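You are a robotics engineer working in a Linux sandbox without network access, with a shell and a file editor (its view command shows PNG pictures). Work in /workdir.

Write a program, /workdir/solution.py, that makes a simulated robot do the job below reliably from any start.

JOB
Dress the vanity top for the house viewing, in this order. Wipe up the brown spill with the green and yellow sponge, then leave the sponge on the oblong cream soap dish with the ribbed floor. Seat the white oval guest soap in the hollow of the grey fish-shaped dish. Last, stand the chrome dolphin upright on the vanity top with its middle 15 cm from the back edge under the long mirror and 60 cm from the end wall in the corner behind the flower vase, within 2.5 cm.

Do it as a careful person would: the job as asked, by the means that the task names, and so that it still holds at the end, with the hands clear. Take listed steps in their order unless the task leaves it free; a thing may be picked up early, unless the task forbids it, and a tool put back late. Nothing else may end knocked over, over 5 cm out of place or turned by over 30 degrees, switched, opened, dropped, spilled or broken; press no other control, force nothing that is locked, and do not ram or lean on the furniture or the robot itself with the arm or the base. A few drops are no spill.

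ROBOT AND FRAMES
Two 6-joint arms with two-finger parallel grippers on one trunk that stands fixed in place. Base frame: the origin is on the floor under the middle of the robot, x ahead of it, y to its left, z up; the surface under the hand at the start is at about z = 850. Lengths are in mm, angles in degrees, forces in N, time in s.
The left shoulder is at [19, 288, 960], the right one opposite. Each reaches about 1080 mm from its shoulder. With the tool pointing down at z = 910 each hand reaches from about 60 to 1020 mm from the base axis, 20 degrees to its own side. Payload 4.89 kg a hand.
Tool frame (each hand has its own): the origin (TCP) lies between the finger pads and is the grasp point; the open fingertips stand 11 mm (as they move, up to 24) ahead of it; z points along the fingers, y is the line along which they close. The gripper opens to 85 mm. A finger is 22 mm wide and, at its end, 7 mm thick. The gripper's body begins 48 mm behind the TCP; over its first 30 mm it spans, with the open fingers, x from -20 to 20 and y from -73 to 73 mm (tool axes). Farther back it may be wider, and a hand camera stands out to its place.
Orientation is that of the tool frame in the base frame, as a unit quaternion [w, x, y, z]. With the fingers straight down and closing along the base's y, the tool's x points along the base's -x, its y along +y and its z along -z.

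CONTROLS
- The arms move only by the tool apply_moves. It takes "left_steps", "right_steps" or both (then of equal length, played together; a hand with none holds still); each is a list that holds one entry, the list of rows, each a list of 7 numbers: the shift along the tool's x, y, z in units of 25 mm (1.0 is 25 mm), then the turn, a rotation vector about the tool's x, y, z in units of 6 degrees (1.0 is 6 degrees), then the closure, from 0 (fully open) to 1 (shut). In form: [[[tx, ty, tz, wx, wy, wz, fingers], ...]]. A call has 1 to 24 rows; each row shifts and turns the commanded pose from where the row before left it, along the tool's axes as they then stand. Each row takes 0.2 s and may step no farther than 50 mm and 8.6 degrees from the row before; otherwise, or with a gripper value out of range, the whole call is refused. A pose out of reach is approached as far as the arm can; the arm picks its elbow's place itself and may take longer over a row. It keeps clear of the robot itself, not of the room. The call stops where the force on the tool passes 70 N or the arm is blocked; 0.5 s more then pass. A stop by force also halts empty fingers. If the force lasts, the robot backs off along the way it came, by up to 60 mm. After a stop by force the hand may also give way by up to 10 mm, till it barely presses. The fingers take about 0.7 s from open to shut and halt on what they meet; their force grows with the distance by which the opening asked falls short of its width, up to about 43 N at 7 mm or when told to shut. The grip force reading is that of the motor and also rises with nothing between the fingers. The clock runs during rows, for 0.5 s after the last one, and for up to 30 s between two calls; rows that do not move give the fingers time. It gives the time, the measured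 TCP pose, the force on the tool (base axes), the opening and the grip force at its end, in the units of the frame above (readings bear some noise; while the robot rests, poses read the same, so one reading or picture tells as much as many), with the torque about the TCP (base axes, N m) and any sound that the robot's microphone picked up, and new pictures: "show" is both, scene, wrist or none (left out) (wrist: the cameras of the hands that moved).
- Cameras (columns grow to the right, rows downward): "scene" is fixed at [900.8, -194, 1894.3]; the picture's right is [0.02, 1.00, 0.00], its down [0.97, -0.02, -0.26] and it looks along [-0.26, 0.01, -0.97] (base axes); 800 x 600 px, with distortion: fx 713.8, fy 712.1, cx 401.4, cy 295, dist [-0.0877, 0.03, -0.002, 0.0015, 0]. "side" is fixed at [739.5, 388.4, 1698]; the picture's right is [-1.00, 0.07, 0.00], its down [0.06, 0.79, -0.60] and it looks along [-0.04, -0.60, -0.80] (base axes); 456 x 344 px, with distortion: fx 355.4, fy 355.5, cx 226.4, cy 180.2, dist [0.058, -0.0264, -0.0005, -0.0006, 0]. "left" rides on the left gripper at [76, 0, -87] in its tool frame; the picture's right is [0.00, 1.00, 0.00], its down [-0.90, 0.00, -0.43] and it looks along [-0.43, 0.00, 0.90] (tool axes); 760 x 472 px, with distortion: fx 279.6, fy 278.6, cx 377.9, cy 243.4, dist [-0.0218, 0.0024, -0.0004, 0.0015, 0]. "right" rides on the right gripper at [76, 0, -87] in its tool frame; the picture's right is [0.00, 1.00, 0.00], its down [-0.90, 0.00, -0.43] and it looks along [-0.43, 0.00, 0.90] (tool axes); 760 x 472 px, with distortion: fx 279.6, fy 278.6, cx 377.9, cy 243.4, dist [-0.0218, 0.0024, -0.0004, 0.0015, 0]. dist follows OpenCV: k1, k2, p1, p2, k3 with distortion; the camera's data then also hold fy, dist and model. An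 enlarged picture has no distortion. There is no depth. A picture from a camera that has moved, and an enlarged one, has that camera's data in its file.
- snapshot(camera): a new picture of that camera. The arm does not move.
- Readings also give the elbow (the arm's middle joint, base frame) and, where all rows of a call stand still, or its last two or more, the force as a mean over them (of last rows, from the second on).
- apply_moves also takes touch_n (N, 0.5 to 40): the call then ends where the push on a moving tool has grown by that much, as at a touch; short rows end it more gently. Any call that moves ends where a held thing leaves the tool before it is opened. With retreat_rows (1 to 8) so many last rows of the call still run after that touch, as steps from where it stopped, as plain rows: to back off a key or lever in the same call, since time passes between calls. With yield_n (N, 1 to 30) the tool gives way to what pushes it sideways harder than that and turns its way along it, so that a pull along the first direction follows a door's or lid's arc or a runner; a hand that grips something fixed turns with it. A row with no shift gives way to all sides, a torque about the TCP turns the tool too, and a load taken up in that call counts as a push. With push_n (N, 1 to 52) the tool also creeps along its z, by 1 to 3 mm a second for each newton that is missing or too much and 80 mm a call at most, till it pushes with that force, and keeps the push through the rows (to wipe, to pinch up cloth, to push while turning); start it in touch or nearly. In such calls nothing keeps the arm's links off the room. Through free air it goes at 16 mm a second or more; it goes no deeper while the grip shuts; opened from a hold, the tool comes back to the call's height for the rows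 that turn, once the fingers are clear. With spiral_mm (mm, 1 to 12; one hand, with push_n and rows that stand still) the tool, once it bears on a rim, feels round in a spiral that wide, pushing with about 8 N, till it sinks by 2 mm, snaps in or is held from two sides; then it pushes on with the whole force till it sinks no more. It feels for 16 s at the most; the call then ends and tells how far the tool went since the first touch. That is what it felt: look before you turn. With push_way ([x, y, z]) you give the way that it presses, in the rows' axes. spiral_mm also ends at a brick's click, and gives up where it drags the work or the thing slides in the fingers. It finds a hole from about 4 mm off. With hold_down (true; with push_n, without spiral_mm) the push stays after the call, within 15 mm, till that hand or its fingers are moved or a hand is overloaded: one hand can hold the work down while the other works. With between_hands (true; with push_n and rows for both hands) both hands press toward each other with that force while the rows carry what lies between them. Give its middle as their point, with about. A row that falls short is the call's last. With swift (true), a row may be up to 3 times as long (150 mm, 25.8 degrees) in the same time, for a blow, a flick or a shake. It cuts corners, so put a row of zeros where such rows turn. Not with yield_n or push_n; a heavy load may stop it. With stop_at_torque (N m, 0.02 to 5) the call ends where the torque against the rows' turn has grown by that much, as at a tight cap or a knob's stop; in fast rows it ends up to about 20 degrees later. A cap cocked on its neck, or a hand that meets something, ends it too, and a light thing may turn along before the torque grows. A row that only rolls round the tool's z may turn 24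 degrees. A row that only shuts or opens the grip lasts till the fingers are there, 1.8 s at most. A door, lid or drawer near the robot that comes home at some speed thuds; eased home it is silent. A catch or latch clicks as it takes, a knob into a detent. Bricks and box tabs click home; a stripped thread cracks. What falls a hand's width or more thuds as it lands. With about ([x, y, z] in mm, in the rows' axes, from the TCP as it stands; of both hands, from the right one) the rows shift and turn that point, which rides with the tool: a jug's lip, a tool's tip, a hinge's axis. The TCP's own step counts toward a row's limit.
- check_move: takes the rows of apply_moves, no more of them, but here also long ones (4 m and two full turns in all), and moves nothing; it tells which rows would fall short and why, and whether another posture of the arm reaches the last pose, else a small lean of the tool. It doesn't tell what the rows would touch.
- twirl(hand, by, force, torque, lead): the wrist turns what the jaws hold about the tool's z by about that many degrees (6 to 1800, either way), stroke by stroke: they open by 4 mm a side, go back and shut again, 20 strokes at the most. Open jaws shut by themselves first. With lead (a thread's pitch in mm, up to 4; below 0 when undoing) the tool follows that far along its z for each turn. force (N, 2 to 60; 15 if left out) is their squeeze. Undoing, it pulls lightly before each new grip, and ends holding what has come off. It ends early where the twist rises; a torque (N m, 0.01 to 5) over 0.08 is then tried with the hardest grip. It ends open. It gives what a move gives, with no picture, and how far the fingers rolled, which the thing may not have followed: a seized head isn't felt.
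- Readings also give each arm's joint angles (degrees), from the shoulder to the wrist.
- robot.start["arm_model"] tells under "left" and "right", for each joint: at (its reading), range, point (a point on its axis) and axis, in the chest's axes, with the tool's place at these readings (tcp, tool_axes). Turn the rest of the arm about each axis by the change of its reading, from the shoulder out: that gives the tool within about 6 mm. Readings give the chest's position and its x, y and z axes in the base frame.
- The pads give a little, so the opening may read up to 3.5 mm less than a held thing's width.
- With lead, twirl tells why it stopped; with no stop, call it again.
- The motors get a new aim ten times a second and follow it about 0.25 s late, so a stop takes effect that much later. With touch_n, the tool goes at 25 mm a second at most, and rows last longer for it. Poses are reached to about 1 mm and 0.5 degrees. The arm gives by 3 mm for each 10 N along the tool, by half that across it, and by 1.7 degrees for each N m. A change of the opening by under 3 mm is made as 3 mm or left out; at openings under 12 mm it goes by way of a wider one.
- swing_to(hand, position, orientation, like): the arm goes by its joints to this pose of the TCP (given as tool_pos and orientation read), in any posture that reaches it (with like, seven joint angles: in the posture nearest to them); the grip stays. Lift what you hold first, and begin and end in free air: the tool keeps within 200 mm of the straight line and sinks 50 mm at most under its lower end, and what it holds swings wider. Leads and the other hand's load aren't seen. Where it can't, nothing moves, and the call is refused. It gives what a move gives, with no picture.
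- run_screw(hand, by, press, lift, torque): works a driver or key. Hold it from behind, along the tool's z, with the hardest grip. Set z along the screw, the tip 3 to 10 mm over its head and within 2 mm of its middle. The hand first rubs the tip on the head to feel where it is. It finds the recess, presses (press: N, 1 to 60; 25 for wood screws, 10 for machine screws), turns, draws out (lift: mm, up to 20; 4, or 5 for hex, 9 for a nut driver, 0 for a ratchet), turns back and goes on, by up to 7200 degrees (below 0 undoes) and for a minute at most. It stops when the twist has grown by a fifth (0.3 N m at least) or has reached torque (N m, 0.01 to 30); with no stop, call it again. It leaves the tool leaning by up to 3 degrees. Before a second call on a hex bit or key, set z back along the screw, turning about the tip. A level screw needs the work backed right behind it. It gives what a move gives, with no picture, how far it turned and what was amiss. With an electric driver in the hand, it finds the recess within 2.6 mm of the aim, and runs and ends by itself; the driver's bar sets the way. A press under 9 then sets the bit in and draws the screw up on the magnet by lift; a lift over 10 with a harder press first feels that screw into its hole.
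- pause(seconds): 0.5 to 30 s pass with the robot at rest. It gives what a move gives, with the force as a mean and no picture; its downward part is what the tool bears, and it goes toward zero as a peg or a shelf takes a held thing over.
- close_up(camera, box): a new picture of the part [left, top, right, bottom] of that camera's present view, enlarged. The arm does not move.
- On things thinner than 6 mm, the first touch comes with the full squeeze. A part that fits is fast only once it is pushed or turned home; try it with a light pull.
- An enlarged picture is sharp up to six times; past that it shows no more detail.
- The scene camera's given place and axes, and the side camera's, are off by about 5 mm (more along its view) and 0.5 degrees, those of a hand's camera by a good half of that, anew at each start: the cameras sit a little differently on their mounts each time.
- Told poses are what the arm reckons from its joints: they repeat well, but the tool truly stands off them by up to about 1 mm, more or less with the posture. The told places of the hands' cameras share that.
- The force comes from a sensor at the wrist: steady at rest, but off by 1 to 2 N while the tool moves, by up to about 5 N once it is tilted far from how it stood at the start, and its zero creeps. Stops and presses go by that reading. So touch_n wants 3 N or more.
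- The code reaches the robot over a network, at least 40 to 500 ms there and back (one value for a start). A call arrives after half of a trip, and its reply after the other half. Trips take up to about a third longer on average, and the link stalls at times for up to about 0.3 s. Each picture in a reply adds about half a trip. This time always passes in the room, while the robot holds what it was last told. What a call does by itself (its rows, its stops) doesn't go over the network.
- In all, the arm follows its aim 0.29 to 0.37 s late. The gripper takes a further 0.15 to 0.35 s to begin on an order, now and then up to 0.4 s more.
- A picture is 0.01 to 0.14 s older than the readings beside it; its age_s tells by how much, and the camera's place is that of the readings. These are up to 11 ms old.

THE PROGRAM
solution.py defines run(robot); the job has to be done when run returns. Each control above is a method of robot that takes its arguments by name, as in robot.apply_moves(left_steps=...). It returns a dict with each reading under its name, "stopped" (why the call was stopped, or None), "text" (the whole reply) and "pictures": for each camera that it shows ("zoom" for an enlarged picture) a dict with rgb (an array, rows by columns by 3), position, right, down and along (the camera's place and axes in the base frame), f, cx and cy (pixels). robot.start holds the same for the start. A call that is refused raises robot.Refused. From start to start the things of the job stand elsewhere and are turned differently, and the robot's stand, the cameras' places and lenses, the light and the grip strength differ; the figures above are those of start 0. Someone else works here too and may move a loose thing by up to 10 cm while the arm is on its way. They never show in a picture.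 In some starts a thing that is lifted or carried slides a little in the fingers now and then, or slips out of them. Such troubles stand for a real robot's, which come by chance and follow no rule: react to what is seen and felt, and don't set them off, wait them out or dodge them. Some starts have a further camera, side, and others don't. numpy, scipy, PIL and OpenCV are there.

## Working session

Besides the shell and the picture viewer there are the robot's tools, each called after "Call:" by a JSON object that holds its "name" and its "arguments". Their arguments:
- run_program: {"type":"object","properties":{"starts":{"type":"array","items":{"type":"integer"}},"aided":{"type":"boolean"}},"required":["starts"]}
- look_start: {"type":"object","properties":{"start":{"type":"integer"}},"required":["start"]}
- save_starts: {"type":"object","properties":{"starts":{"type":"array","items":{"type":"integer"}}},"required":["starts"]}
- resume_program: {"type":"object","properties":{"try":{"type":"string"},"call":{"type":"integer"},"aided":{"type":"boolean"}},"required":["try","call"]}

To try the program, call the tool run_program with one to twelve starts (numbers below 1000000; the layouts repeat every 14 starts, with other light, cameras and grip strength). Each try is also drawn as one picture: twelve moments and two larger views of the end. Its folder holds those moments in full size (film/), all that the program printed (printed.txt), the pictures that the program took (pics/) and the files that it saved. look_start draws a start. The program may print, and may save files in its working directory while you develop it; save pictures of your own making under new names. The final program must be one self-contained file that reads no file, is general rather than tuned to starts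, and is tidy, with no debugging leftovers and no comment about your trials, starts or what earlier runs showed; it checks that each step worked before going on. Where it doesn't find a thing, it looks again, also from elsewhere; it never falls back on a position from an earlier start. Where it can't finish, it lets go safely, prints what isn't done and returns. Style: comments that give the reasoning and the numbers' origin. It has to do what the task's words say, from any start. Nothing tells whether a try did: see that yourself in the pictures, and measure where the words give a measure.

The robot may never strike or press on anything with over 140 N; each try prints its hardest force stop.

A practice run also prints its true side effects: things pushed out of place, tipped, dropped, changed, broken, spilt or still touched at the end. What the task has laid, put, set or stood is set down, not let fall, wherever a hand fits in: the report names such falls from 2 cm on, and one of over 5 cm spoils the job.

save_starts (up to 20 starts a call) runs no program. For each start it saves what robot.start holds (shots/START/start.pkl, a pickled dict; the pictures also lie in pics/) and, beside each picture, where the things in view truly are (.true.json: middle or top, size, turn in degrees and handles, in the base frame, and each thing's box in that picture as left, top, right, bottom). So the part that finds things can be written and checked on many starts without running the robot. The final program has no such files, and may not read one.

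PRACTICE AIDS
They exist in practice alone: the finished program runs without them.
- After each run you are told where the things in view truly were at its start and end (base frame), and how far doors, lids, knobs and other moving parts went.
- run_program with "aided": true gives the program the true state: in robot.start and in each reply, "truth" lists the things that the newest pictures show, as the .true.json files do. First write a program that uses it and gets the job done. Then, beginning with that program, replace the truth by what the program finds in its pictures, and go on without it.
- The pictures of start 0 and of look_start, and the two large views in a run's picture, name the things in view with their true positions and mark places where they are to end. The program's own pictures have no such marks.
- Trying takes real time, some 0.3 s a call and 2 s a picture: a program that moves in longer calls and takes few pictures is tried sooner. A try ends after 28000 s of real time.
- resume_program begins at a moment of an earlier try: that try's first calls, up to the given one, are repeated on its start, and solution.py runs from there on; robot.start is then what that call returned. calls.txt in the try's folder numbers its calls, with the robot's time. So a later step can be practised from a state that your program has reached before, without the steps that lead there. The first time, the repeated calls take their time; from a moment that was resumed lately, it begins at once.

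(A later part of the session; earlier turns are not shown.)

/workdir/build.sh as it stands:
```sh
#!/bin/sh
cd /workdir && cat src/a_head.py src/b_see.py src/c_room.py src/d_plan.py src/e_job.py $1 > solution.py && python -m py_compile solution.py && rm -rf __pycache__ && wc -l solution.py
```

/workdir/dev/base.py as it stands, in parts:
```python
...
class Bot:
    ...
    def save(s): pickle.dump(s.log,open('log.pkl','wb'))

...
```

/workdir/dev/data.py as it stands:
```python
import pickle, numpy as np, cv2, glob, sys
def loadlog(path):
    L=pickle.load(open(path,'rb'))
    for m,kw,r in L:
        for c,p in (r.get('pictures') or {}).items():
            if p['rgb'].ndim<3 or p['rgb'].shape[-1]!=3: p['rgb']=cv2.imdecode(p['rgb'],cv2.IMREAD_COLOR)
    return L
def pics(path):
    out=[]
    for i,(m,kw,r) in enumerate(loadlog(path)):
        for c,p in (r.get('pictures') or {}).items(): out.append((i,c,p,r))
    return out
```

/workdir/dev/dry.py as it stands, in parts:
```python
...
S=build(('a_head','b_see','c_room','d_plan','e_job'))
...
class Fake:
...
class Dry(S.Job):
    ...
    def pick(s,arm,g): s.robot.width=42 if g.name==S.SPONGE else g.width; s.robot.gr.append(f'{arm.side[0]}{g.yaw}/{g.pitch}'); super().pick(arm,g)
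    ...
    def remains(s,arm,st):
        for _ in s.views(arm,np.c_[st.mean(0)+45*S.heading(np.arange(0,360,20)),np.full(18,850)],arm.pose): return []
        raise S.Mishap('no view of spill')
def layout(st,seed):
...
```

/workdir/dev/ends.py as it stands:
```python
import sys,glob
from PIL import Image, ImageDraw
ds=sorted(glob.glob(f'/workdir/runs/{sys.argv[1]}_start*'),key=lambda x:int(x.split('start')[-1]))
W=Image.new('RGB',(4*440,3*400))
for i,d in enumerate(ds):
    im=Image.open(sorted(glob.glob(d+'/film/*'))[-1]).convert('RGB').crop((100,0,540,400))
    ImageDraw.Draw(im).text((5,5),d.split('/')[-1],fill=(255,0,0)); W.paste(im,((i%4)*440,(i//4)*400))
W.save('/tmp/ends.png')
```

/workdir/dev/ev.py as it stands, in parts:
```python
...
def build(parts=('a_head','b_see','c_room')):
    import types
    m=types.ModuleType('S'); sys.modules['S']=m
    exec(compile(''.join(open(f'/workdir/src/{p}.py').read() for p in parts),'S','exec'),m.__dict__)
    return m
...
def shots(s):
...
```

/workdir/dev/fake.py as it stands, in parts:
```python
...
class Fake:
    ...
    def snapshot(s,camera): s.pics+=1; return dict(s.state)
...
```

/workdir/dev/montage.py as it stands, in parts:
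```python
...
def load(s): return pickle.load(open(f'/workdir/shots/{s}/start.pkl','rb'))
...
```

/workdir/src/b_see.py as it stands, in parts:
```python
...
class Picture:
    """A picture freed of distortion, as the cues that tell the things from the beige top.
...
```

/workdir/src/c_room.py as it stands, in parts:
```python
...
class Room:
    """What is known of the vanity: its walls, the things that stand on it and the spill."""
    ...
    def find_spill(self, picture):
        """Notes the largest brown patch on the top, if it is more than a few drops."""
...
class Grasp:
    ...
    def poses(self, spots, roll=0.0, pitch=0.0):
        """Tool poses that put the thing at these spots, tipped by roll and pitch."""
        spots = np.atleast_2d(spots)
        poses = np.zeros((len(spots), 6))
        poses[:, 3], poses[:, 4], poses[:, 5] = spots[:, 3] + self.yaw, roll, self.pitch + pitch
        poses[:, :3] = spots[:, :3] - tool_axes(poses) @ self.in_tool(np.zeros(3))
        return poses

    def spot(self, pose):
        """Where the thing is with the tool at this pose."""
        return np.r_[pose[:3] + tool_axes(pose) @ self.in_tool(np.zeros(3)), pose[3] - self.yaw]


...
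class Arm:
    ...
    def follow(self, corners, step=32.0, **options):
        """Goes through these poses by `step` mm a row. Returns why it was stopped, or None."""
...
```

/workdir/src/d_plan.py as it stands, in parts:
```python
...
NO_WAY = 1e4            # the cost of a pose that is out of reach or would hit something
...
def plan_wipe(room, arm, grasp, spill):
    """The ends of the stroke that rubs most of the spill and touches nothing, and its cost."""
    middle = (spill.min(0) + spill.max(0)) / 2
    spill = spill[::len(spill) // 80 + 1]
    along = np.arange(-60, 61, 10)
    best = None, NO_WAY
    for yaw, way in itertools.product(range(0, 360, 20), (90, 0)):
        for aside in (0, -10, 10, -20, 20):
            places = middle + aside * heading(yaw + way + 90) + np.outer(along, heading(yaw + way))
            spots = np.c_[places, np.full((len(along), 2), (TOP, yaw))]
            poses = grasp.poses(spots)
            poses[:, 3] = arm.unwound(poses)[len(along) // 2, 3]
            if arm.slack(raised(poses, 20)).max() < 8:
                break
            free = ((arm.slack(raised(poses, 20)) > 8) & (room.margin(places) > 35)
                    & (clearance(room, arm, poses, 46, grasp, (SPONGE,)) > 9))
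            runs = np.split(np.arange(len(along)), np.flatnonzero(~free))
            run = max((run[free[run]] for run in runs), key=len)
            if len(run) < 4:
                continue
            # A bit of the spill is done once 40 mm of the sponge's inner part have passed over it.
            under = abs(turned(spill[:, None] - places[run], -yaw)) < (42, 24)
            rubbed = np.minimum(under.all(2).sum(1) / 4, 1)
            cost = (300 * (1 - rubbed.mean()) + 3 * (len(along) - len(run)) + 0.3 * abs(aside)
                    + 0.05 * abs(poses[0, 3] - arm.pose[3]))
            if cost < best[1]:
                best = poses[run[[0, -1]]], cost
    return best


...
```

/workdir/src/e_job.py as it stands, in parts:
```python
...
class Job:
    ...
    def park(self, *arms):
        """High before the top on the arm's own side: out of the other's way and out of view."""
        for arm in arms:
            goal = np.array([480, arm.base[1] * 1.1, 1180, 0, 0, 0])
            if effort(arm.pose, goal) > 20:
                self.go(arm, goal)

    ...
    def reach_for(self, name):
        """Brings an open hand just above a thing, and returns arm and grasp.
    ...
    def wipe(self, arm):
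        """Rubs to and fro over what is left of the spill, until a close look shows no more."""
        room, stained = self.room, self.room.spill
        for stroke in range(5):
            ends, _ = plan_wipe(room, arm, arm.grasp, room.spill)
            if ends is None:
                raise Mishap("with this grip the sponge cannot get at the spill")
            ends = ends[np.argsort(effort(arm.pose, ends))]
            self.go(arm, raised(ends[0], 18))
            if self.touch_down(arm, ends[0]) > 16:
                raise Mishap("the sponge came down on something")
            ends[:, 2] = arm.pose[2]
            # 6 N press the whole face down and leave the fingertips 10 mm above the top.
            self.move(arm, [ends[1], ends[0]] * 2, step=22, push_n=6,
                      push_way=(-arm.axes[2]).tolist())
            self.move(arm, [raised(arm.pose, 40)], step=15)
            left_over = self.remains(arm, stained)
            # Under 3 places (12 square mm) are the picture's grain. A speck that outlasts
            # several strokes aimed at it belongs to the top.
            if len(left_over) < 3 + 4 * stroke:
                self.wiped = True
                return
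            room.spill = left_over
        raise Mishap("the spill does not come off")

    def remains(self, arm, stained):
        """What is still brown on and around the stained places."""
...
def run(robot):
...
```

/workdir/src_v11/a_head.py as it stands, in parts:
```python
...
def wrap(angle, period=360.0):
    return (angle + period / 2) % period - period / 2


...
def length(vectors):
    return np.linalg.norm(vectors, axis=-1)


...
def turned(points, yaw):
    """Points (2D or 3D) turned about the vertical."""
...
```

View /tmp/speck.png

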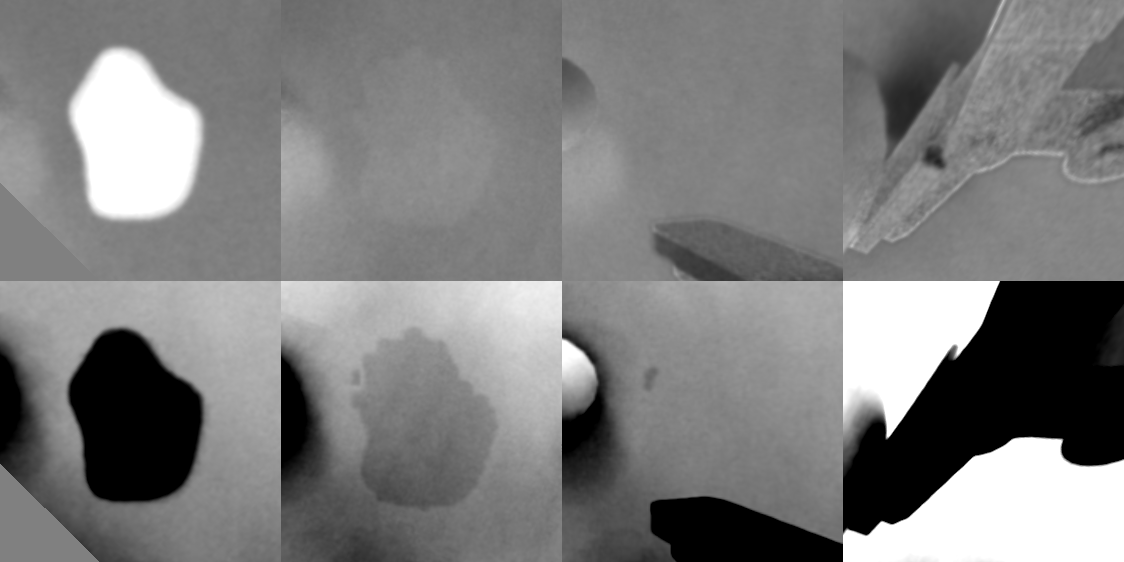

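```bash
cd /workdir/dev && cat > cover.py <<'E'
from dry import *
import ev as E0
V=build(('a_head','b_see','c_room'))
def real_spill(st,room):
    r=V.Room(); r.back,r.end,r.spots=room.back,room.end,room.spots
    for tag,c,p,balls,T,held,v in shots(st):
        if c=='scene': r.find_spill(V.Picture(p,None,0.0,0.016))
    return r.spill
for st in range(14):
    d,room,_=layout(st,0); sp=real_spill(st,room)
    if sp is None: print(st,'hidden'); continue
    room.spill=sp; f=Fake(d); f.width=None; f.gr=[]; job=Dry(f); f.job=job; job.room=room; job.park(*job.arms)
    arm,g=job.reach_for(S.SPONGE); job.pick(arm,g)
    ends,cost=S.plan_wipe(room,arm,g,sp); a,b=(g.spot(e) for e in ends)
    places=np.linspace(a[:2],b[:2],int(round(S.length(a-b)/10))+1)
    loc=abs(S.turned(sp[:,None]-places,-a[3])); out=[]
    for half in ((42,24),(38,20),(46,30)):
        r=np.minimum((loc<half).all(2).sum(1)/4,1); out.append('%d/%d'%((r==0).sum(),(r<1).sum()))
    print(st,len(sp),'len %.0f way %.0f cost %.0f'%(S.length(a-b),S.wrap(np.degrees(np.arctan2(*(b-a)[1::-1]))-a[3],180),cost),out)
E
python3 cover.py
```

```text
0 854 len 120 way -90 cost 0 ['0/0', '0/0', '0/0']
1 858 len 120 way -90 cost 0 ['0/0', '0/0', '0/0']
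2 826 len 120 way 90 cost 0 ['0/0', '2/2', '0/0']
3 823 len 120 way -90 cost 0 ['0/0', '0/2', '0/0']
4 786 len 70 way -90 cost 77 ['3/341', '39/418', '0/241']
5 852 len 120 way -90 cost 0 ['0/0', '0/0', '0/0']
6 810 len 120 way -90 cost 4 ['0/0', '0/0', '0/0']
7 841 len 120 way -90 cost 1 ['0/0', '3/3', '0/0']
8 846 len 120 way 90 cost 1 ['0/0', '5/5', '0/0']
9 831 len 120 way 90 cost 7 ['0/0', '1/1', '0/0']
10 868 len 120 way 90 cost 0 ['0/0', '9/9', '0/0']
11 855 len 120 way 90 cost 0 ['0/0', '6/6', '0/0']
12 850 len 120 way -90 cost 0 ['0/0', '0/0', '0/0']
13 821 len 120 way -90 cost 0 ['0/0', '0/2', '0/0']
```

```bash
cd /workdir && python3 - <<'E'
def sub(path, old, new):
    s=open(path).read(); assert s.count(old)==1,(path,old,s.count(old)); open(path,'w').write(s.replace(old,new))
sub('src/d_plan.py','''    """The ends of the stroke that rubs most of the spill and touches nothing, and its cost."""
''','''    """The stroke that rubs most of the spill and touches nothing: ends, cost and what it skimps."""
''')
sub('src/d_plan.py','''    best = None, NO_WAY
    for yaw, way in''','''    best = None, NO_WAY, spill
    for yaw, way in''')
sub('src/d_plan.py','''                best = poses[run[[0, -1]]], cost
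''','''                best = poses[run[[0, -1]]], cost, spill[rubbed < 1]
''')
sub('src/e_job.py','''            ends, _ = plan_wipe(room, arm, arm.grasp, room.spill)
''','''            ends, _, skimped = plan_wipe(room, arm, arm.grasp, room.spill)
''')
sub('src/e_job.py','''            left_over = self.remains(arm, stained)
''','''            left_over = self.remains(arm, stained)
            if stroke == 0:                   # a cramped stroke can leave a film too thin to see
                left_over = np.r_[left_over, skimped]
''')
E
cd dev && sed -i 's/arm.pose): return \[\]/arm.pose): return np.zeros((0,2))/' dry.py && cat >> cover.py <<'E'
    if len(sk)>=3:
        ends,cost,sk2=S.plan_wipe(room,arm,g,sk); a,b=(g.spot(e) for e in ends)
        places=np.linspace(a[:2],b[:2],int(round(S.length(a-b)/10))+1); loc2=abs(S.turned(sp[:,None]-places,-a[3]))
        for half in ((42,24),(38,20)):
            r=np.minimum(((loc<half).all(2).sum(1)+(loc2<half).all(2).sum(1))/4,1); print('   second',np.round(a),np.round(b),round(cost),len(sk),len(sk2),(r==0).sum(),(r<1).sum())
E
sed -i 's/ends,cost=S.plan_wipe(room,arm,g,sp)/ends,cost,sk=S.plan_wipe(room,arm,g,sp)/' cover.py && python3 cover.py | grep -A2 "^4 " && python3 dry.py 0
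```

```text
4 786 len 70 way -90 cost 77 ['3/341', '39/418', '0/241']
   second [ 765. -117.  850.   80.] [ 696. -105.  850.   80.] 62 35 10 0 3
   second [ 765. -117.  850.   80.] [ 696. -105.  850.   80.] 62 35 10 30 44
0/0 : ['l0/10', 'r0/0', 'r180/10'] high [46, 48, 20] rows 288 8s []
1/0 : ['r0/20', 'r0/0', 'r180/10'] high [46, 48, 20] rows 317 7s []
2/0 : ['l180/0', 'r0/0', 'r180/10'] high [46, 42, 20] rows 306 7s []
3/0 : ['l0/-30', 'r0/-20', 'r180/10'] high [46, 52, 20] rows 285 10s []
4/0 : ['r180/30', 'r0/0', 'r180/10'] high [46, 48, 20] rows 376 9s []
5/0 : ['r0/20', 'r0/-10', 'r180/10'] high [46, 50, 20] rows 355 9s []
6/0 : ['l0/-20', 'r180/0', 'r180/10'] high [46, 48, 20] rows 325 9s []
7/0 : ['l0/30', 'r0/20', 'r180/10'] high [49, 48, 20] rows 323 9s []
8/0 : ['r0/10', 'r180/0', 'r180/10'] high [46, 48, 20] rows 297 8s []
9/0 : ['l0/0', 'r180/10', 'r180/10'] high [46, 48, 20] rows 297 7s []
10/0 : ['l180/0', 'r180/0', 'r180/10'] high [44, 48, 20] rows 338 8s []
11/0 : ['l180/0', 'r90/20', 'r180/10'] high [46, 48, 20] rows 289 8s []
12/0 : ['l0/-10', 'r0/-20', 'r180/10'] high [46, 48, 20] rows 349 13s []
13/0 : ['r0/0', 'r180/0', 'r180/10'] high [46, 48, 20] rows 325 8s []
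```

```bash
cd /workdir && python3 - <<'E'
import pickle, json
d=pickle.load(open('shots/8/start.pkl','rb'))
m=json.loads(json.dumps({k:d[k] for k in ('arm_model','chest position')},default=lambda a:a.tolist()))
open('/tmp/zp.py','w').write('''
EXTRA = %r
_run, _init = run, Job.__init__
def _wiped(job, robot):
    _init(job, robot); job.wiped = True; job.room.spill = np.zeros((9, 2))
    job.right.follow([job.right.pose + [-100, 0, 100, 0, 0, 0]])
Job.__init__ = _wiped
def run(robot):
    class R:
        def __getattr__(s, n): return getattr(robot, n)
    r = R(); pics = {c: robot.snapshot(camera=c)["pictures"][c] for c in ("left", "right")}
    r.start = {**robot.start, **EXTRA, "pictures": pics}
    _run(r)
''' % m)
E
./build.sh /tmp/zp.py
```

```text
1303 solution.py
```

Call:
{"name": "resume_program", "arguments": {"try": "017_start92", "call": 44}}

```text
start 92: the program ran to its end; ended at 219 s after 59 calls; force stops 0; side effects: none; picture: runs/028_start92/film.png
truly, at the start (base frame, mm): sponge middle [890.0, -87.0, 866.0]; soap dish middle [778.0, 67.0, 862.0], turned 179.0 degrees; guest soap middle [682.0, -422.0, 867.0], turned 101.0 degrees; spa dish top [839.0, -264.0, 854.0], turned -90.0 degrees; chrome dolphin middle [773.0, -520.0, 918.0], turned -180.0 degrees; vanity top top [830.0, -200.0, 850.0], turned -180.0 degrees; fish soap dish middle [839.0, -275.0, 865.0], turned -90.0 degrees
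truly, at the end (base frame, mm): sponge middle [779.0, 67.0, 880.0]; soap dish middle [778.0, 67.0, 862.0], turned 179.0 degrees; guest soap middle [840.0, -262.0, 871.0], turned 87.0 degrees; spa dish top [839.0, -264.0, 854.0], turned -90.0 degrees; chrome dolphin middle [936.0, -455.0, 918.0], turned 180.0 degrees; vanity top top [830.0, -200.0, 850.0], turned -180.0 degrees
truly, parts that move: window basin hot tap turns from 0 (shut) to 90 (open) degrees: 0 at the start, 0 to 0 on the way, 0 at the end; left power point switch turns from -10 (shut) to 10 (open) degrees: -10 at the start, -10 to -10 on the way, -10 at the end; vanity top drawer slides from 0 (shut) to 293 (open) mm: 0 at the start, 0 to 0 on the way, 0 at the end; side basin cold tap turns from 0 (shut) to 90 (open) degrees: 0 at the start, 0 to 0 on the way, 0 at the end
Looking again, because the walls are not to be seen.
The spill is wiped up, and sponge, soap and dolphin are in their places.
```

```bash
cd /workdir && ./build.sh && awk 'length>100' solution.py | wc -l && md5sum solution.py && python3 -c "
from PIL import Image, ImageDraw
import glob
d=sorted(glob.glob('runs/*_start92'))[-1]; print(d)
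fs=[f for f in sorted(glob.glob(d+'/pics/*.png'))]; print([f.split('/')[-1] for f in fs])
fs=fs[7:]
W=Image.new('RGB',(4*450,3*290))
for i,f in enumerate(fs[:12]):
    im=Image.open(f).convert('RGB'); im.thumbnail((450,290))
    ImageDraw.Draw(im).text((5,5),f.split('/')[-1],fill=(255,0,0))
    W.paste(im,((i%4)*450,(i//4)*290))
W.save('/tmp/m92.png')
"
```

```text
1290 solution.py
0
9d06a6af305fd03ddfa7ffb05c169f69  solution.py
runs/028_start92
['058_left.png', '059_right.png', '063_scene.png', '065_left.png', '069_right.png', '071_scene.png', '073_left.png', '077_right.png', '081_right.png', '083_right.png', '085_scene.png', '087_right.png', '089_right.png', '094_scene.png', '098_right.png', '105_right.png', '107_scene.png', '109_right.png', '111_right.png', '116_scene.png', '123_right.png', '125_scene.png']
```

View /tmp/m92.png

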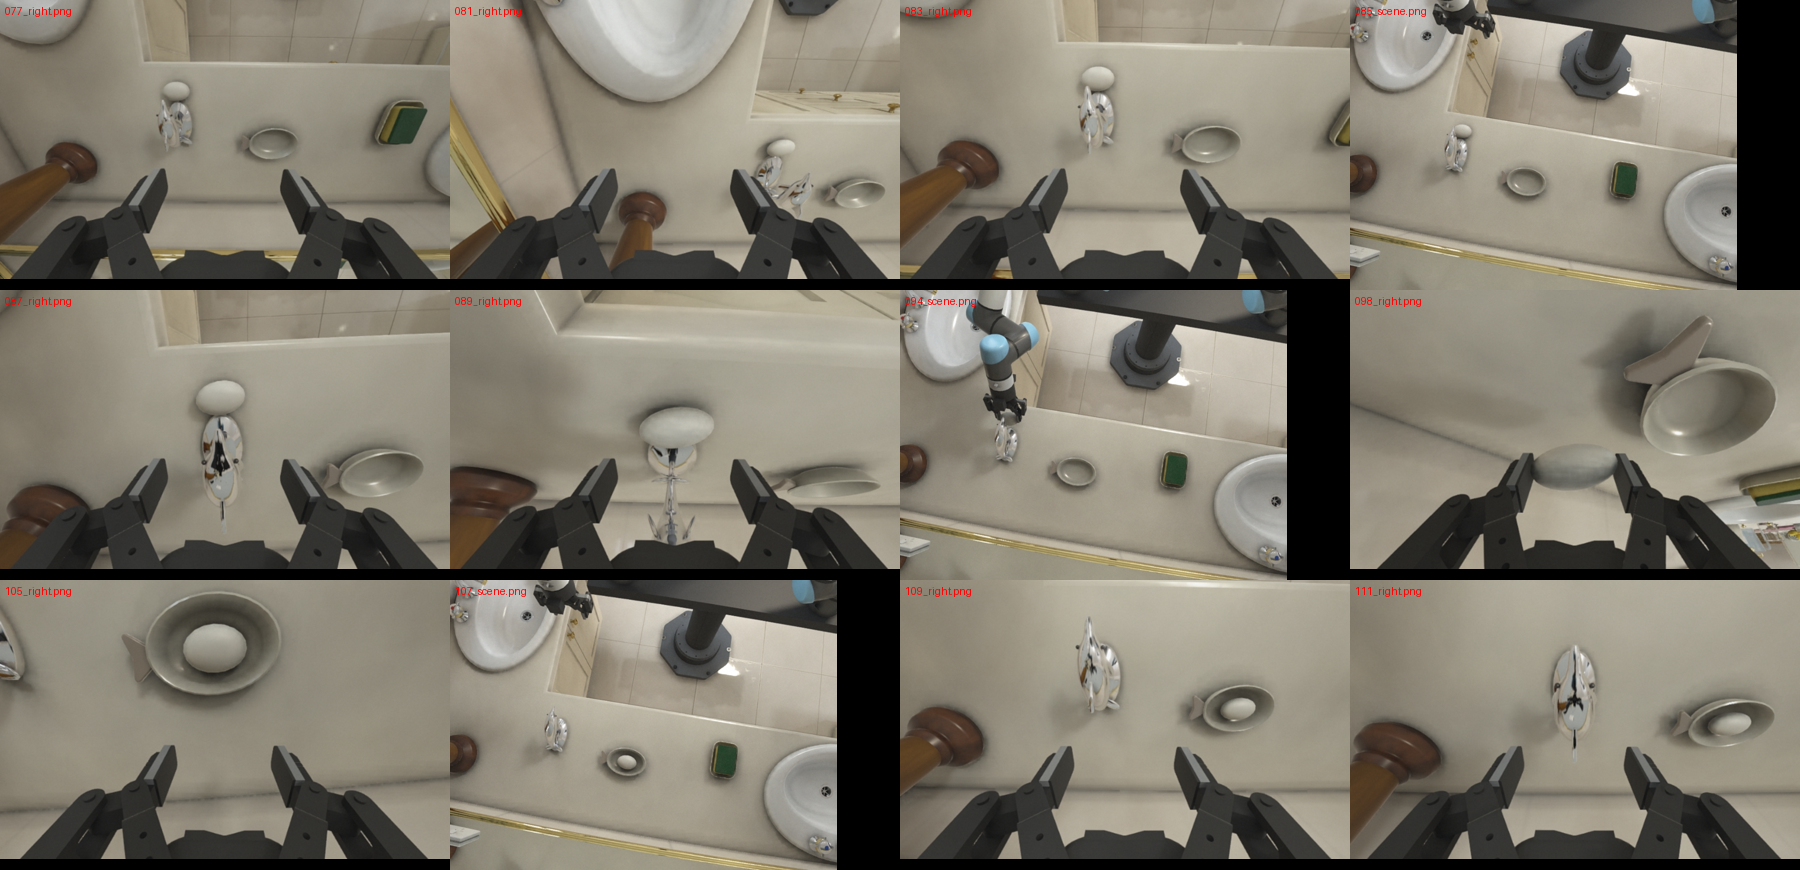

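Call:
{"name": "run_program", "arguments": {"starts": [121,122,123,124,125,126,127,128,129,130,131,132]}}

```text
start 121: the program ran to its end; ended at 199 s after 75 calls; force stops 0; side effects: none; picture: runs/029_start121/film.png
truly, at the start (base frame, mm): sponge middle [693.0, 25.0, 866.0]; soap dish middle [891.0, 139.0, 862.0], turned 81.0 degrees; guest soap middle [793.0, -271.0, 867.0], turned -67.0 degrees; spa dish top [944.0, -123.0, 854.0], turned 8.0 degrees; chrome dolphin middle [771.0, -515.0, 918.0], turned -180.0 degrees; vanity top top [830.0, -200.0, 850.0], turned -180.0 degrees
truly, at the end (base frame, mm): sponge middle [891.0, 139.0, 881.0]; soap dish middle [891.0, 139.0, 862.0], turned 81.0 degrees; guest soap middle [943.0, -123.0, 871.0], turned -157.0 degrees; spa dish top [944.0, -123.0, 854.0], turned 9.0 degrees; chrome dolphin middle [925.0, -446.0, 918.0], turned -179.0 degrees; vanity top top [830.0, -200.0, 850.0], turned -180.0 degrees
truly, parts that move: window basin hot tap turns from 0 (shut) to 90 (open) degrees: 0 at the start, 0 to 0 on the way, 0 at the end; left power point switch turns from -10 (shut) to 10 (open) degrees: -10 at the start, -10 to -10 on the way, -10 at the end; right power point switch turns from -10 (shut) to 10 (open) degrees: -10 at the start, -10 to -10 on the way, -10 at the end; vanity top drawer slides from 0 (shut) to 293 (open) mm: 0 at the start, 0 to 0 on the way, 0 at the end; side basin cold tap turns from 0 (shut) to 90 (open) degrees: 0 at the start, 0 to 0 on the way, 0 at the end
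The spill is wiped up, and sponge, soap and dolphin are in their places.

start 122: the program ran to its end; ended at 168 s after 75 calls; force stops 0; side effects: none; picture: runs/029_start122/film.png
truly, at the start (base frame, mm): sponge middle [700.0, 0.0, 866.0]; soap dish middle [876.0, 112.0, 862.0], turned -130.0 degrees; guest soap middle [773.0, -467.0, 867.0], turned -107.0 degrees; spa dish top [872.0, -128.0, 854.0], turned -113.0 degrees; chrome dolphin middle [787.0, -368.0, 918.0], turned 180.0 degrees; vanity top top [780.0, -200.0, 850.0], turned 180.0 degrees
truly, at the end (base frame, mm): sponge middle [877.0, 112.0, 880.0]; soap dish middle [876.0, 112.0, 862.0], turned -130.0 degrees; guest soap middle [870.0, -127.0, 871.0], turned -121.0 degrees; spa dish top [871.0, -128.0, 854.0], turned -113.0 degrees; chrome dolphin middle [879.0, -447.0, 918.0], turned 179.0 degrees; vanity top top [780.0, -200.0, 850.0], turned 180.0 degrees
truly, parts that move: window basin hot tap turns from 0 (shut) to 90 (open) degrees: 0 at the start, 0 to 0 on the way, 0 at the end; vanity top drawer slides from 0 (shut) to 293 (open) mm: 0 at the start, 0 to 0 on the way, 0 at the end; side basin cold tap turns from 0 (shut) to 90 (open) degrees: 0 at the start, 0 to 0 on the way, 0 at the end
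The spill is wiped up, and sponge, soap and dolphin are in their places.

start 123: the program ran to its end; ended at 178 s after 80 calls; force stops 0; side effects: none; picture: runs/029_start123/film.png
truly, at the start (base frame, mm): sponge middle [637.0, 58.0, 866.0]; soap dish middle [831.0, 97.0, 862.0], turned 98.0 degrees; guest soap middle [785.0, -187.0, 867.0], turned 33.0 degrees; spa dish top [908.0, -190.0, 854.0], turned 90.0 degrees; chrome dolphin middle [710.0, -488.0, 918.0], turned -180.0 degrees; vanity top top [730.0, -200.0, 850.0], turned -180.0 degrees
truly, at the end (base frame, mm): sponge middle [830.0, 96.0, 880.0]; soap dish middle [831.0, 97.0, 862.0], turned 98.0 degrees; guest soap middle [907.0, -188.0, 871.0], turned 78.0 degrees; spa dish top [908.0, -190.0, 854.0], turned 90.0 degrees; chrome dolphin middle [831.0, -451.0, 918.0], turned 178.0 degrees; vanity top top [730.0, -200.0, 850.0], turned -180.0 degrees
truly, parts that move: window basin hot tap turns from 0 (shut) to 90 (open) degrees: 0 at the start, 0 to 0 on the way, 0 at the end; left power point switch turns from -10 (shut) to 10 (open) degrees: -10 at the start, -10 to -10 on the way, -10 at the end; vanity top drawer slides from 0 (shut) to 293 (open) mm: 0 at the start, 0 to 0 on the way, 0 at the end; side basin cold tap turns from 0 (shut) to 90 (open) degrees: 0 at the start, 0 to 0 on the way, 0 at the end
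The spill is wiped up, and sponge, soap and dolphin are in their places.

start 124: the program ran to its end; ended at 223 s after 97 calls; force stops 0; side effects: none; picture: runs/029_start124/film.png
truly, at the start (base frame, mm): sponge middle [641.0, 73.0, 866.0]; soap dish middle [909.0, 115.0, 862.0], turned -160.0 degrees; guest soap middle [789.0, -460.0, 867.0], turned -44.0 degrees; spa dish top [899.0, -183.0, 854.0], turned -125.0 degrees; chrome dolphin middle [807.0, -377.0, 918.0], turned 180.0 degrees; vanity top top [780.0, -200.0, 850.0], turned 180.0 degrees; fish soap dish middle [893.0, -192.0, 865.0], turned -125.0 degrees
truly, at the end (base frame, mm): sponge middle [909.0, 114.0, 880.0]; soap dish middle [909.0, 115.0, 862.0], turned -160.0 degrees; guest soap middle [894.0, -182.0, 871.0], turned -138.0 degrees; spa dish top [897.0, -182.0, 854.0], turned -125.0 degrees; chrome dolphin middle [878.0, -449.0, 918.0], turned -180.0 degrees; vanity top top [780.0, -200.0, 850.0], turned 180.0 degrees
truly, parts that move: window basin hot tap turns from 0 (shut) to 90 (open) degrees: 0 at the start, 0 to 0 on the way, 0 at the end; vanity top drawer slides from 0 (shut) to 293 (open) mm: 0 at the start, 0 to 0 on the way, 0 at the end; side basin cold tap turns from 0 (shut) to 90 (open) degrees: 0 at the start, 0 to 0 on the way, 0 at the end
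Looking again, because the dolphin slipped out of the fingers.
The spill is wiped up, and sponge, soap and dolphin are in their places.

start 125: the program ran to its end; ended at 188 s after 79 calls; force stops 0; side effects: none; picture: runs/029_start125/film.png
truly, at the start (base frame, mm): sponge middle [576.0, 92.0, 866.0]; soap dish middle [868.0, -59.0, 862.0], turned 77.0 degrees; guest soap middle [849.0, -438.0, 867.0], turned -157.0 degrees; spa dish top [822.0, -272.0, 854.0], turned 90.0 degrees; chrome dolphin middle [681.0, -395.0, 918.0], turned -180.0 degrees; vanity top top [730.0, -200.0, 850.0], turned -180.0 degrees; fish soap dish middle [822.0, -261.0, 865.0], turned 90.0 degrees; left power point switch middle [962.0, -590.0, 1258.0], turned to -10.0 degrees (shut -10.0, open 10.0)
truly, at the end (base frame, mm): sponge middle [869.0, -59.0, 880.0]; soap dish middle [868.0, -59.0, 862.0], turned 77.0 degrees; guest soap middle [824.0, -274.0, 871.0], turned -90.0 degrees; spa dish top [823.0, -272.0, 854.0], turned 90.0 degrees; chrome dolphin middle [833.0, -454.0, 918.0], turned -180.0 degrees; vanity top top [730.0, -200.0, 850.0], turned -180.0 degrees
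truly, parts that move: left power point switch turns from -10 (shut) to 10 (open) degrees: -10 at the start, -10 to -10 on the way, -10 at the end; window basin hot tap turns from 0 (shut) to 90 (open) degrees: 0 at the start, 0 to 0 on the way, 0 at the end; vanity top drawer slides from 0 (shut) to 293 (open) mm: 0 at the start, 0 to 0 on the way, 0 at the end; side basin cold tap turns from 0 (shut) to 90 (open) degrees: 0 at the start, 0 to 0 on the way, 0 at the end
The spill is wiped up, and sponge, soap and dolphin are in their places.

start 126: the program ran to its end; ended at 202 s after 93 calls; force stops 0; side effects: none; picture: runs/029_start126/film.png
truly, at the start (base frame, mm): sponge middle [675.0, 30.0, 866.0]; soap dish middle [858.0, 34.0, 862.0], turned -28.0 degrees; guest soap middle [777.0, -244.0, 867.0], turned 88.0 degrees; spa dish top [901.0, -243.0, 854.0], turned 117.0 degrees; chrome dolphin middle [723.0, -455.0, 918.0], turned -180.0 degrees; vanity top top [780.0, -200.0, 850.0], turned -180.0 degrees
truly, at the end (base frame, mm): sponge middle [859.0, 34.0, 880.0]; soap dish middle [858.0, 34.0, 862.0], turned -28.0 degrees; guest soap middle [898.0, -239.0, 871.0], turned 121.0 degrees; spa dish top [900.0, -243.0, 854.0], turned 118.0 degrees; chrome dolphin middle [880.0, -454.0, 918.0], turned 179.0 degrees; vanity top top [780.0, -200.0, 850.0], turned -180.0 degrees
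truly, parts that move: window basin hot tap turns from 0 (shut) to 90 (open) degrees: 0 at the start, 0 to 0 on the way, 0 at the end; vanity top drawer slides from 0 (shut) to 293 (open) mm: 0 at the start, 0 to 0 on the way, 0 at the end; side basin cold tap turns from 0 (shut) to 90 (open) degrees: 0 at the start, 0 to 0 on the way, 0 at the end
Looking again, because no close view of the guest soap was to be had.
The spill is wiped up, and sponge, soap and dolphin are in their places.

start 127: the program ran to its end; ended at 171 s after 80 calls; force stops 0; side effects: none; picture: runs/029_start127/film.png
truly, at the start (base frame, mm): sponge middle [706.0, -10.0, 866.0]; soap dish middle [936.0, 0.0, 862.0], turned 32.0 degrees; guest soap middle [680.0, -546.0, 867.0], turned 56.0 degrees; spa dish top [896.0, -191.0, 854.0], turned 176.0 degrees; chrome dolphin middle [810.0, -450.0, 918.0], turned -180.0 degrees; vanity top top [780.0, -250.0, 850.0], turned -180.0 degrees
truly, at the end (base frame, mm): sponge middle [937.0, 0.0, 880.0]; soap dish middle [936.0, 0.0, 862.0], turned 32.0 degrees; guest soap middle [894.0, -188.0, 871.0], turned -7.0 degrees; spa dish top [896.0, -190.0, 854.0], turned 176.0 degrees; chrome dolphin middle [880.0, -501.0, 918.0], turned 178.0 degrees; vanity top top [780.0, -250.0, 850.0], turned -180.0 degrees
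truly, parts that move: window basin hot tap turns from 0 (shut) to 90 (open) degrees: 0 at the start, 0 to 0 on the way, 0 at the end; left power point switch turns from -10 (shut) to 10 (open) degrees: -10 at the start, -10 to -10 on the way, -10 at the end; right power point switch turns from -10 (shut) to 10 (open) degrees: -10 at the start, -10 to -10 on the way, -10 at the end; vanity top drawer slides from 0 (shut) to 293 (open) mm: 0 at the start, 0 to 0 on the way, 0 at the end; side basin cold tap turns from 0 (shut) to 90 (open) degrees: 0 at the start, 0 to 0 on the way, 0 at the end
The spill is wiped up, and sponge, soap and dolphin are in their places.

start 128: the program ran to its end; ended at 160 s after 74 calls; force stops 0; side effects: none; picture: runs/029_start128/film.png
truly, at the start (base frame, mm): sponge middle [586.0, 56.0, 866.0]; soap dish middle [756.0, 96.0, 862.0], turned -19.0 degrees; guest soap middle [831.0, -307.0, 867.0], turned 53.0 degrees; spa dish top [817.0, -95.0, 854.0], turned -49.0 degrees; chrome dolphin middle [624.0, -444.0, 918.0], turned -180.0 degrees; vanity top top [730.0, -200.0, 850.0], turned -180.0 degrees
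truly, at the end (base frame, mm): sponge middle [756.0, 96.0, 880.0]; soap dish middle [756.0, 96.0, 862.0], turned -19.0 degrees; guest soap middle [810.0, -95.0, 871.0], turned 133.0 degrees; spa dish top [815.0, -96.0, 854.0], turned -49.0 degrees; chrome dolphin middle [829.0, -453.0, 918.0], turned 180.0 degrees; vanity top top [730.0, -200.0, 850.0], turned -180.0 degrees
truly, parts that move: window basin hot tap turns from 0 (shut) to 90 (open) degrees: 0 at the start, 0 to 0 on the way, 0 at the end; vanity top drawer slides from 0 (shut) to 293 (open) mm: 0 at the start, 0 to 0 on the way, 0 at the end; side basin cold tap turns from 0 (shut) to 90 (open) degrees: 0 at the start, 0 to 0 on the way, 0 at the end
The spill is wiped up, and sponge, soap and dolphin are in their places.

start 129: the program ran to its end; ended at 190 s after 95 calls; force stops 0; side effects: none; picture: runs/029_start129/film.png
truly, at the start (base frame, mm): sponge middle [764.0, -19.0, 866.0]; soap dish middle [906.0, 18.0, 862.0], turned -66.0 degrees; guest soap middle [721.0, -380.0, 867.0], turned -79.0 degrees; spa dish top [897.0, -339.0, 854.0], turned 73.0 degrees; chrome dolphin middle [616.0, -507.0, 918.0], turned -180.0 degrees; vanity top top [730.0, -250.0, 850.0], turned -180.0 degrees
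truly, at the end (base frame, mm): sponge middle [894.0, 12.0, 880.0]; soap dish middle [893.0, 14.0, 862.0], turned -66.0 degrees; guest soap middle [894.0, -338.0, 871.0], turned -113.0 degrees; spa dish top [892.0, -338.0, 854.0], turned 71.0 degrees; chrome dolphin middle [826.0, -495.0, 918.0], turned 180.0 degrees; vanity top top [730.0, -250.0, 850.0], turned -180.0 degrees
truly, parts that move: window basin hot tap turns from 0 (shut) to 90 (open) degrees: 0 at the start, 0 to 0 on the way, 0 at the end; vanity top drawer slides from 0 (shut) to 293 (open) mm: 0 at the start, 0 to 0 on the way, 0 at the end; side basin cold tap turns from 0 (shut) to 90 (open) degrees: 0 at the start, 0 to 0 on the way, 0 at the end
The spill is wiped up, and sponge, soap and dolphin are in their places.

start 130: the program ran to its end; ended at 186 s after 82 calls; force stops 0; side effects: none; picture: runs/029_start130/film.png
truly, at the start (base frame, mm): sponge middle [749.0, 134.0, 866.0]; soap dish middle [947.0, 15.0, 862.0], turned -128.0 degrees; guest soap middle [730.0, -213.0, 867.0], turned 91.0 degrees; spa dish top [900.0, -150.0, 854.0], turned -17.0 degrees; chrome dolphin middle [816.0, -352.0, 918.0], turned -180.0 degrees; vanity top top [830.0, -200.0, 850.0], turned -180.0 degrees
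truly, at the end (base frame, mm): sponge middle [947.0, 15.0, 880.0]; soap dish middle [947.0, 15.0, 862.0], turned -128.0 degrees; guest soap middle [897.0, -150.0, 871.0], turned 169.0 degrees; spa dish top [900.0, -150.0, 854.0], turned -17.0 degrees; chrome dolphin middle [932.0, -448.0, 918.0], turned -180.0 degrees; vanity top top [830.0, -200.0, 850.0], turned -180.0 degrees
truly, parts that move: window basin hot tap turns from 0 (shut) to 90 (open) degrees: 0 at the start, 0 to 0 on the way, 0 at the end; left power point switch turns from -10 (shut) to 10 (open) degrees: -10 at the start, -10 to -10 on the way, -10 at the end; vanity top drawer slides from 0 (shut) to 293 (open) mm: 0 at the start, 0 to 0 on the way, 0 at the end; side basin cold tap turns from 0 (shut) to 90 (open) degrees: 0 at the start, 0 to 0 on the way, 0 at the end
The spill is wiped up, and sponge, soap and dolphin are in their places.

start 131: the program ran to its end; ended at 241 s after 96 calls; force stops 0; side effects: none; picture: runs/029_start131/film.png
truly, at the start (base frame, mm): sponge middle [716.0, 49.0, 866.0]; soap dish middle [936.0, 6.0, 862.0], turned 10.0 degrees; guest soap middle [668.0, -249.0, 867.0], turned -77.0 degrees; spa dish top [942.0, -185.0, 854.0], turned 117.0 degrees; chrome dolphin middle [818.0, -436.0, 918.0], turned -180.0 degrees; vanity top top [830.0, -200.0, 850.0], turned -180.0 degrees
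truly, at the end (base frame, mm): sponge middle [936.0, 6.0, 879.0]; soap dish middle [936.0, 6.0, 862.0], turned 10.0 degrees; guest soap middle [937.0, -188.0, 871.0], turned 129.0 degrees; spa dish top [939.0, -187.0, 854.0], turned 115.0 degrees; chrome dolphin middle [929.0, -450.0, 918.0], turned 178.0 degrees; vanity top top [830.0, -200.0, 850.0], turned -180.0 degrees
truly, parts that move: window basin hot tap turns from 0 (shut) to 90 (open) degrees: 0 at the start, 0 to 0 on the way, 0 at the end; left power point switch turns from -10 (shut) to 10 (open) degrees: -10 at the start, -10 to -10 on the way, -10 at the end; vanity top drawer slides from 0 (shut) to 293 (open) mm: 0 at the start, 0 to 0 on the way, 0 at the end; side basin cold tap turns from 0 (shut) to 90 (open) degrees: 0 at the start, 0 to 0 on the way, 0 at the end
Looking again, because the dolphin slipped out of the fingers.
The spill is wiped up, and sponge, soap and dolphin are in their places.

start 132: the program ran to its end; ended at 173 s after 74 calls; force stops 0; side effects: none; picture: runs/029_start132/film.png
truly, at the start (base frame, mm): sponge middle [669.0, 26.0, 866.0]; soap dish middle [889.0, 47.0, 862.0], turned -131.0 degrees; guest soap middle [572.0, -532.0, 867.0], turned -104.0 degrees; spa dish top [799.0, -310.0, 854.0], turned 124.0 degrees; chrome dolphin middle [779.0, -563.0, 918.0], turned -180.0 degrees; vanity top top [730.0, -250.0, 850.0], turned -180.0 degrees
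truly, at the end (base frame, mm): sponge middle [890.0, 47.0, 880.0]; soap dish middle [889.0, 47.0, 862.0], turned -131.0 degrees; guest soap middle [796.0, -309.0, 871.0], turned -61.0 degrees; spa dish top [798.0, -311.0, 854.0], turned 123.0 degrees; chrome dolphin middle [829.0, -501.0, 918.0], turned -179.0 degrees; vanity top top [730.0, -250.0, 850.0], turned -180.0 degrees
truly, parts that move: window basin hot tap turns from 0 (shut) to 90 (open) degrees: 0 at the start, 0 to 0 on the way, 0 at the end; vanity top drawer slides from 0 (shut) to 293 (open) mm: 0 at the start, 0 to 0 on the way, 0 at the end; side basin cold tap turns from 0 (shut) to 90 (open) degrees: 0 at the start, 0 to 0 on the way, 0 at the end
The spill is wiped up, and sponge, soap and dolphin are in their places.
```

```bash
cd /workdir && md5sum solution.py && wc -l solution.py && python3 dev/ends.py 029 && ls
```

```text
9d06a6af305fd03ddfa7ffb05c169f69  solution.py
1290 solution.py
build.sh
dev
pics
runs
shots
solution.py
src
src_aided
src_v10
src_v11
src_v9
start0
```

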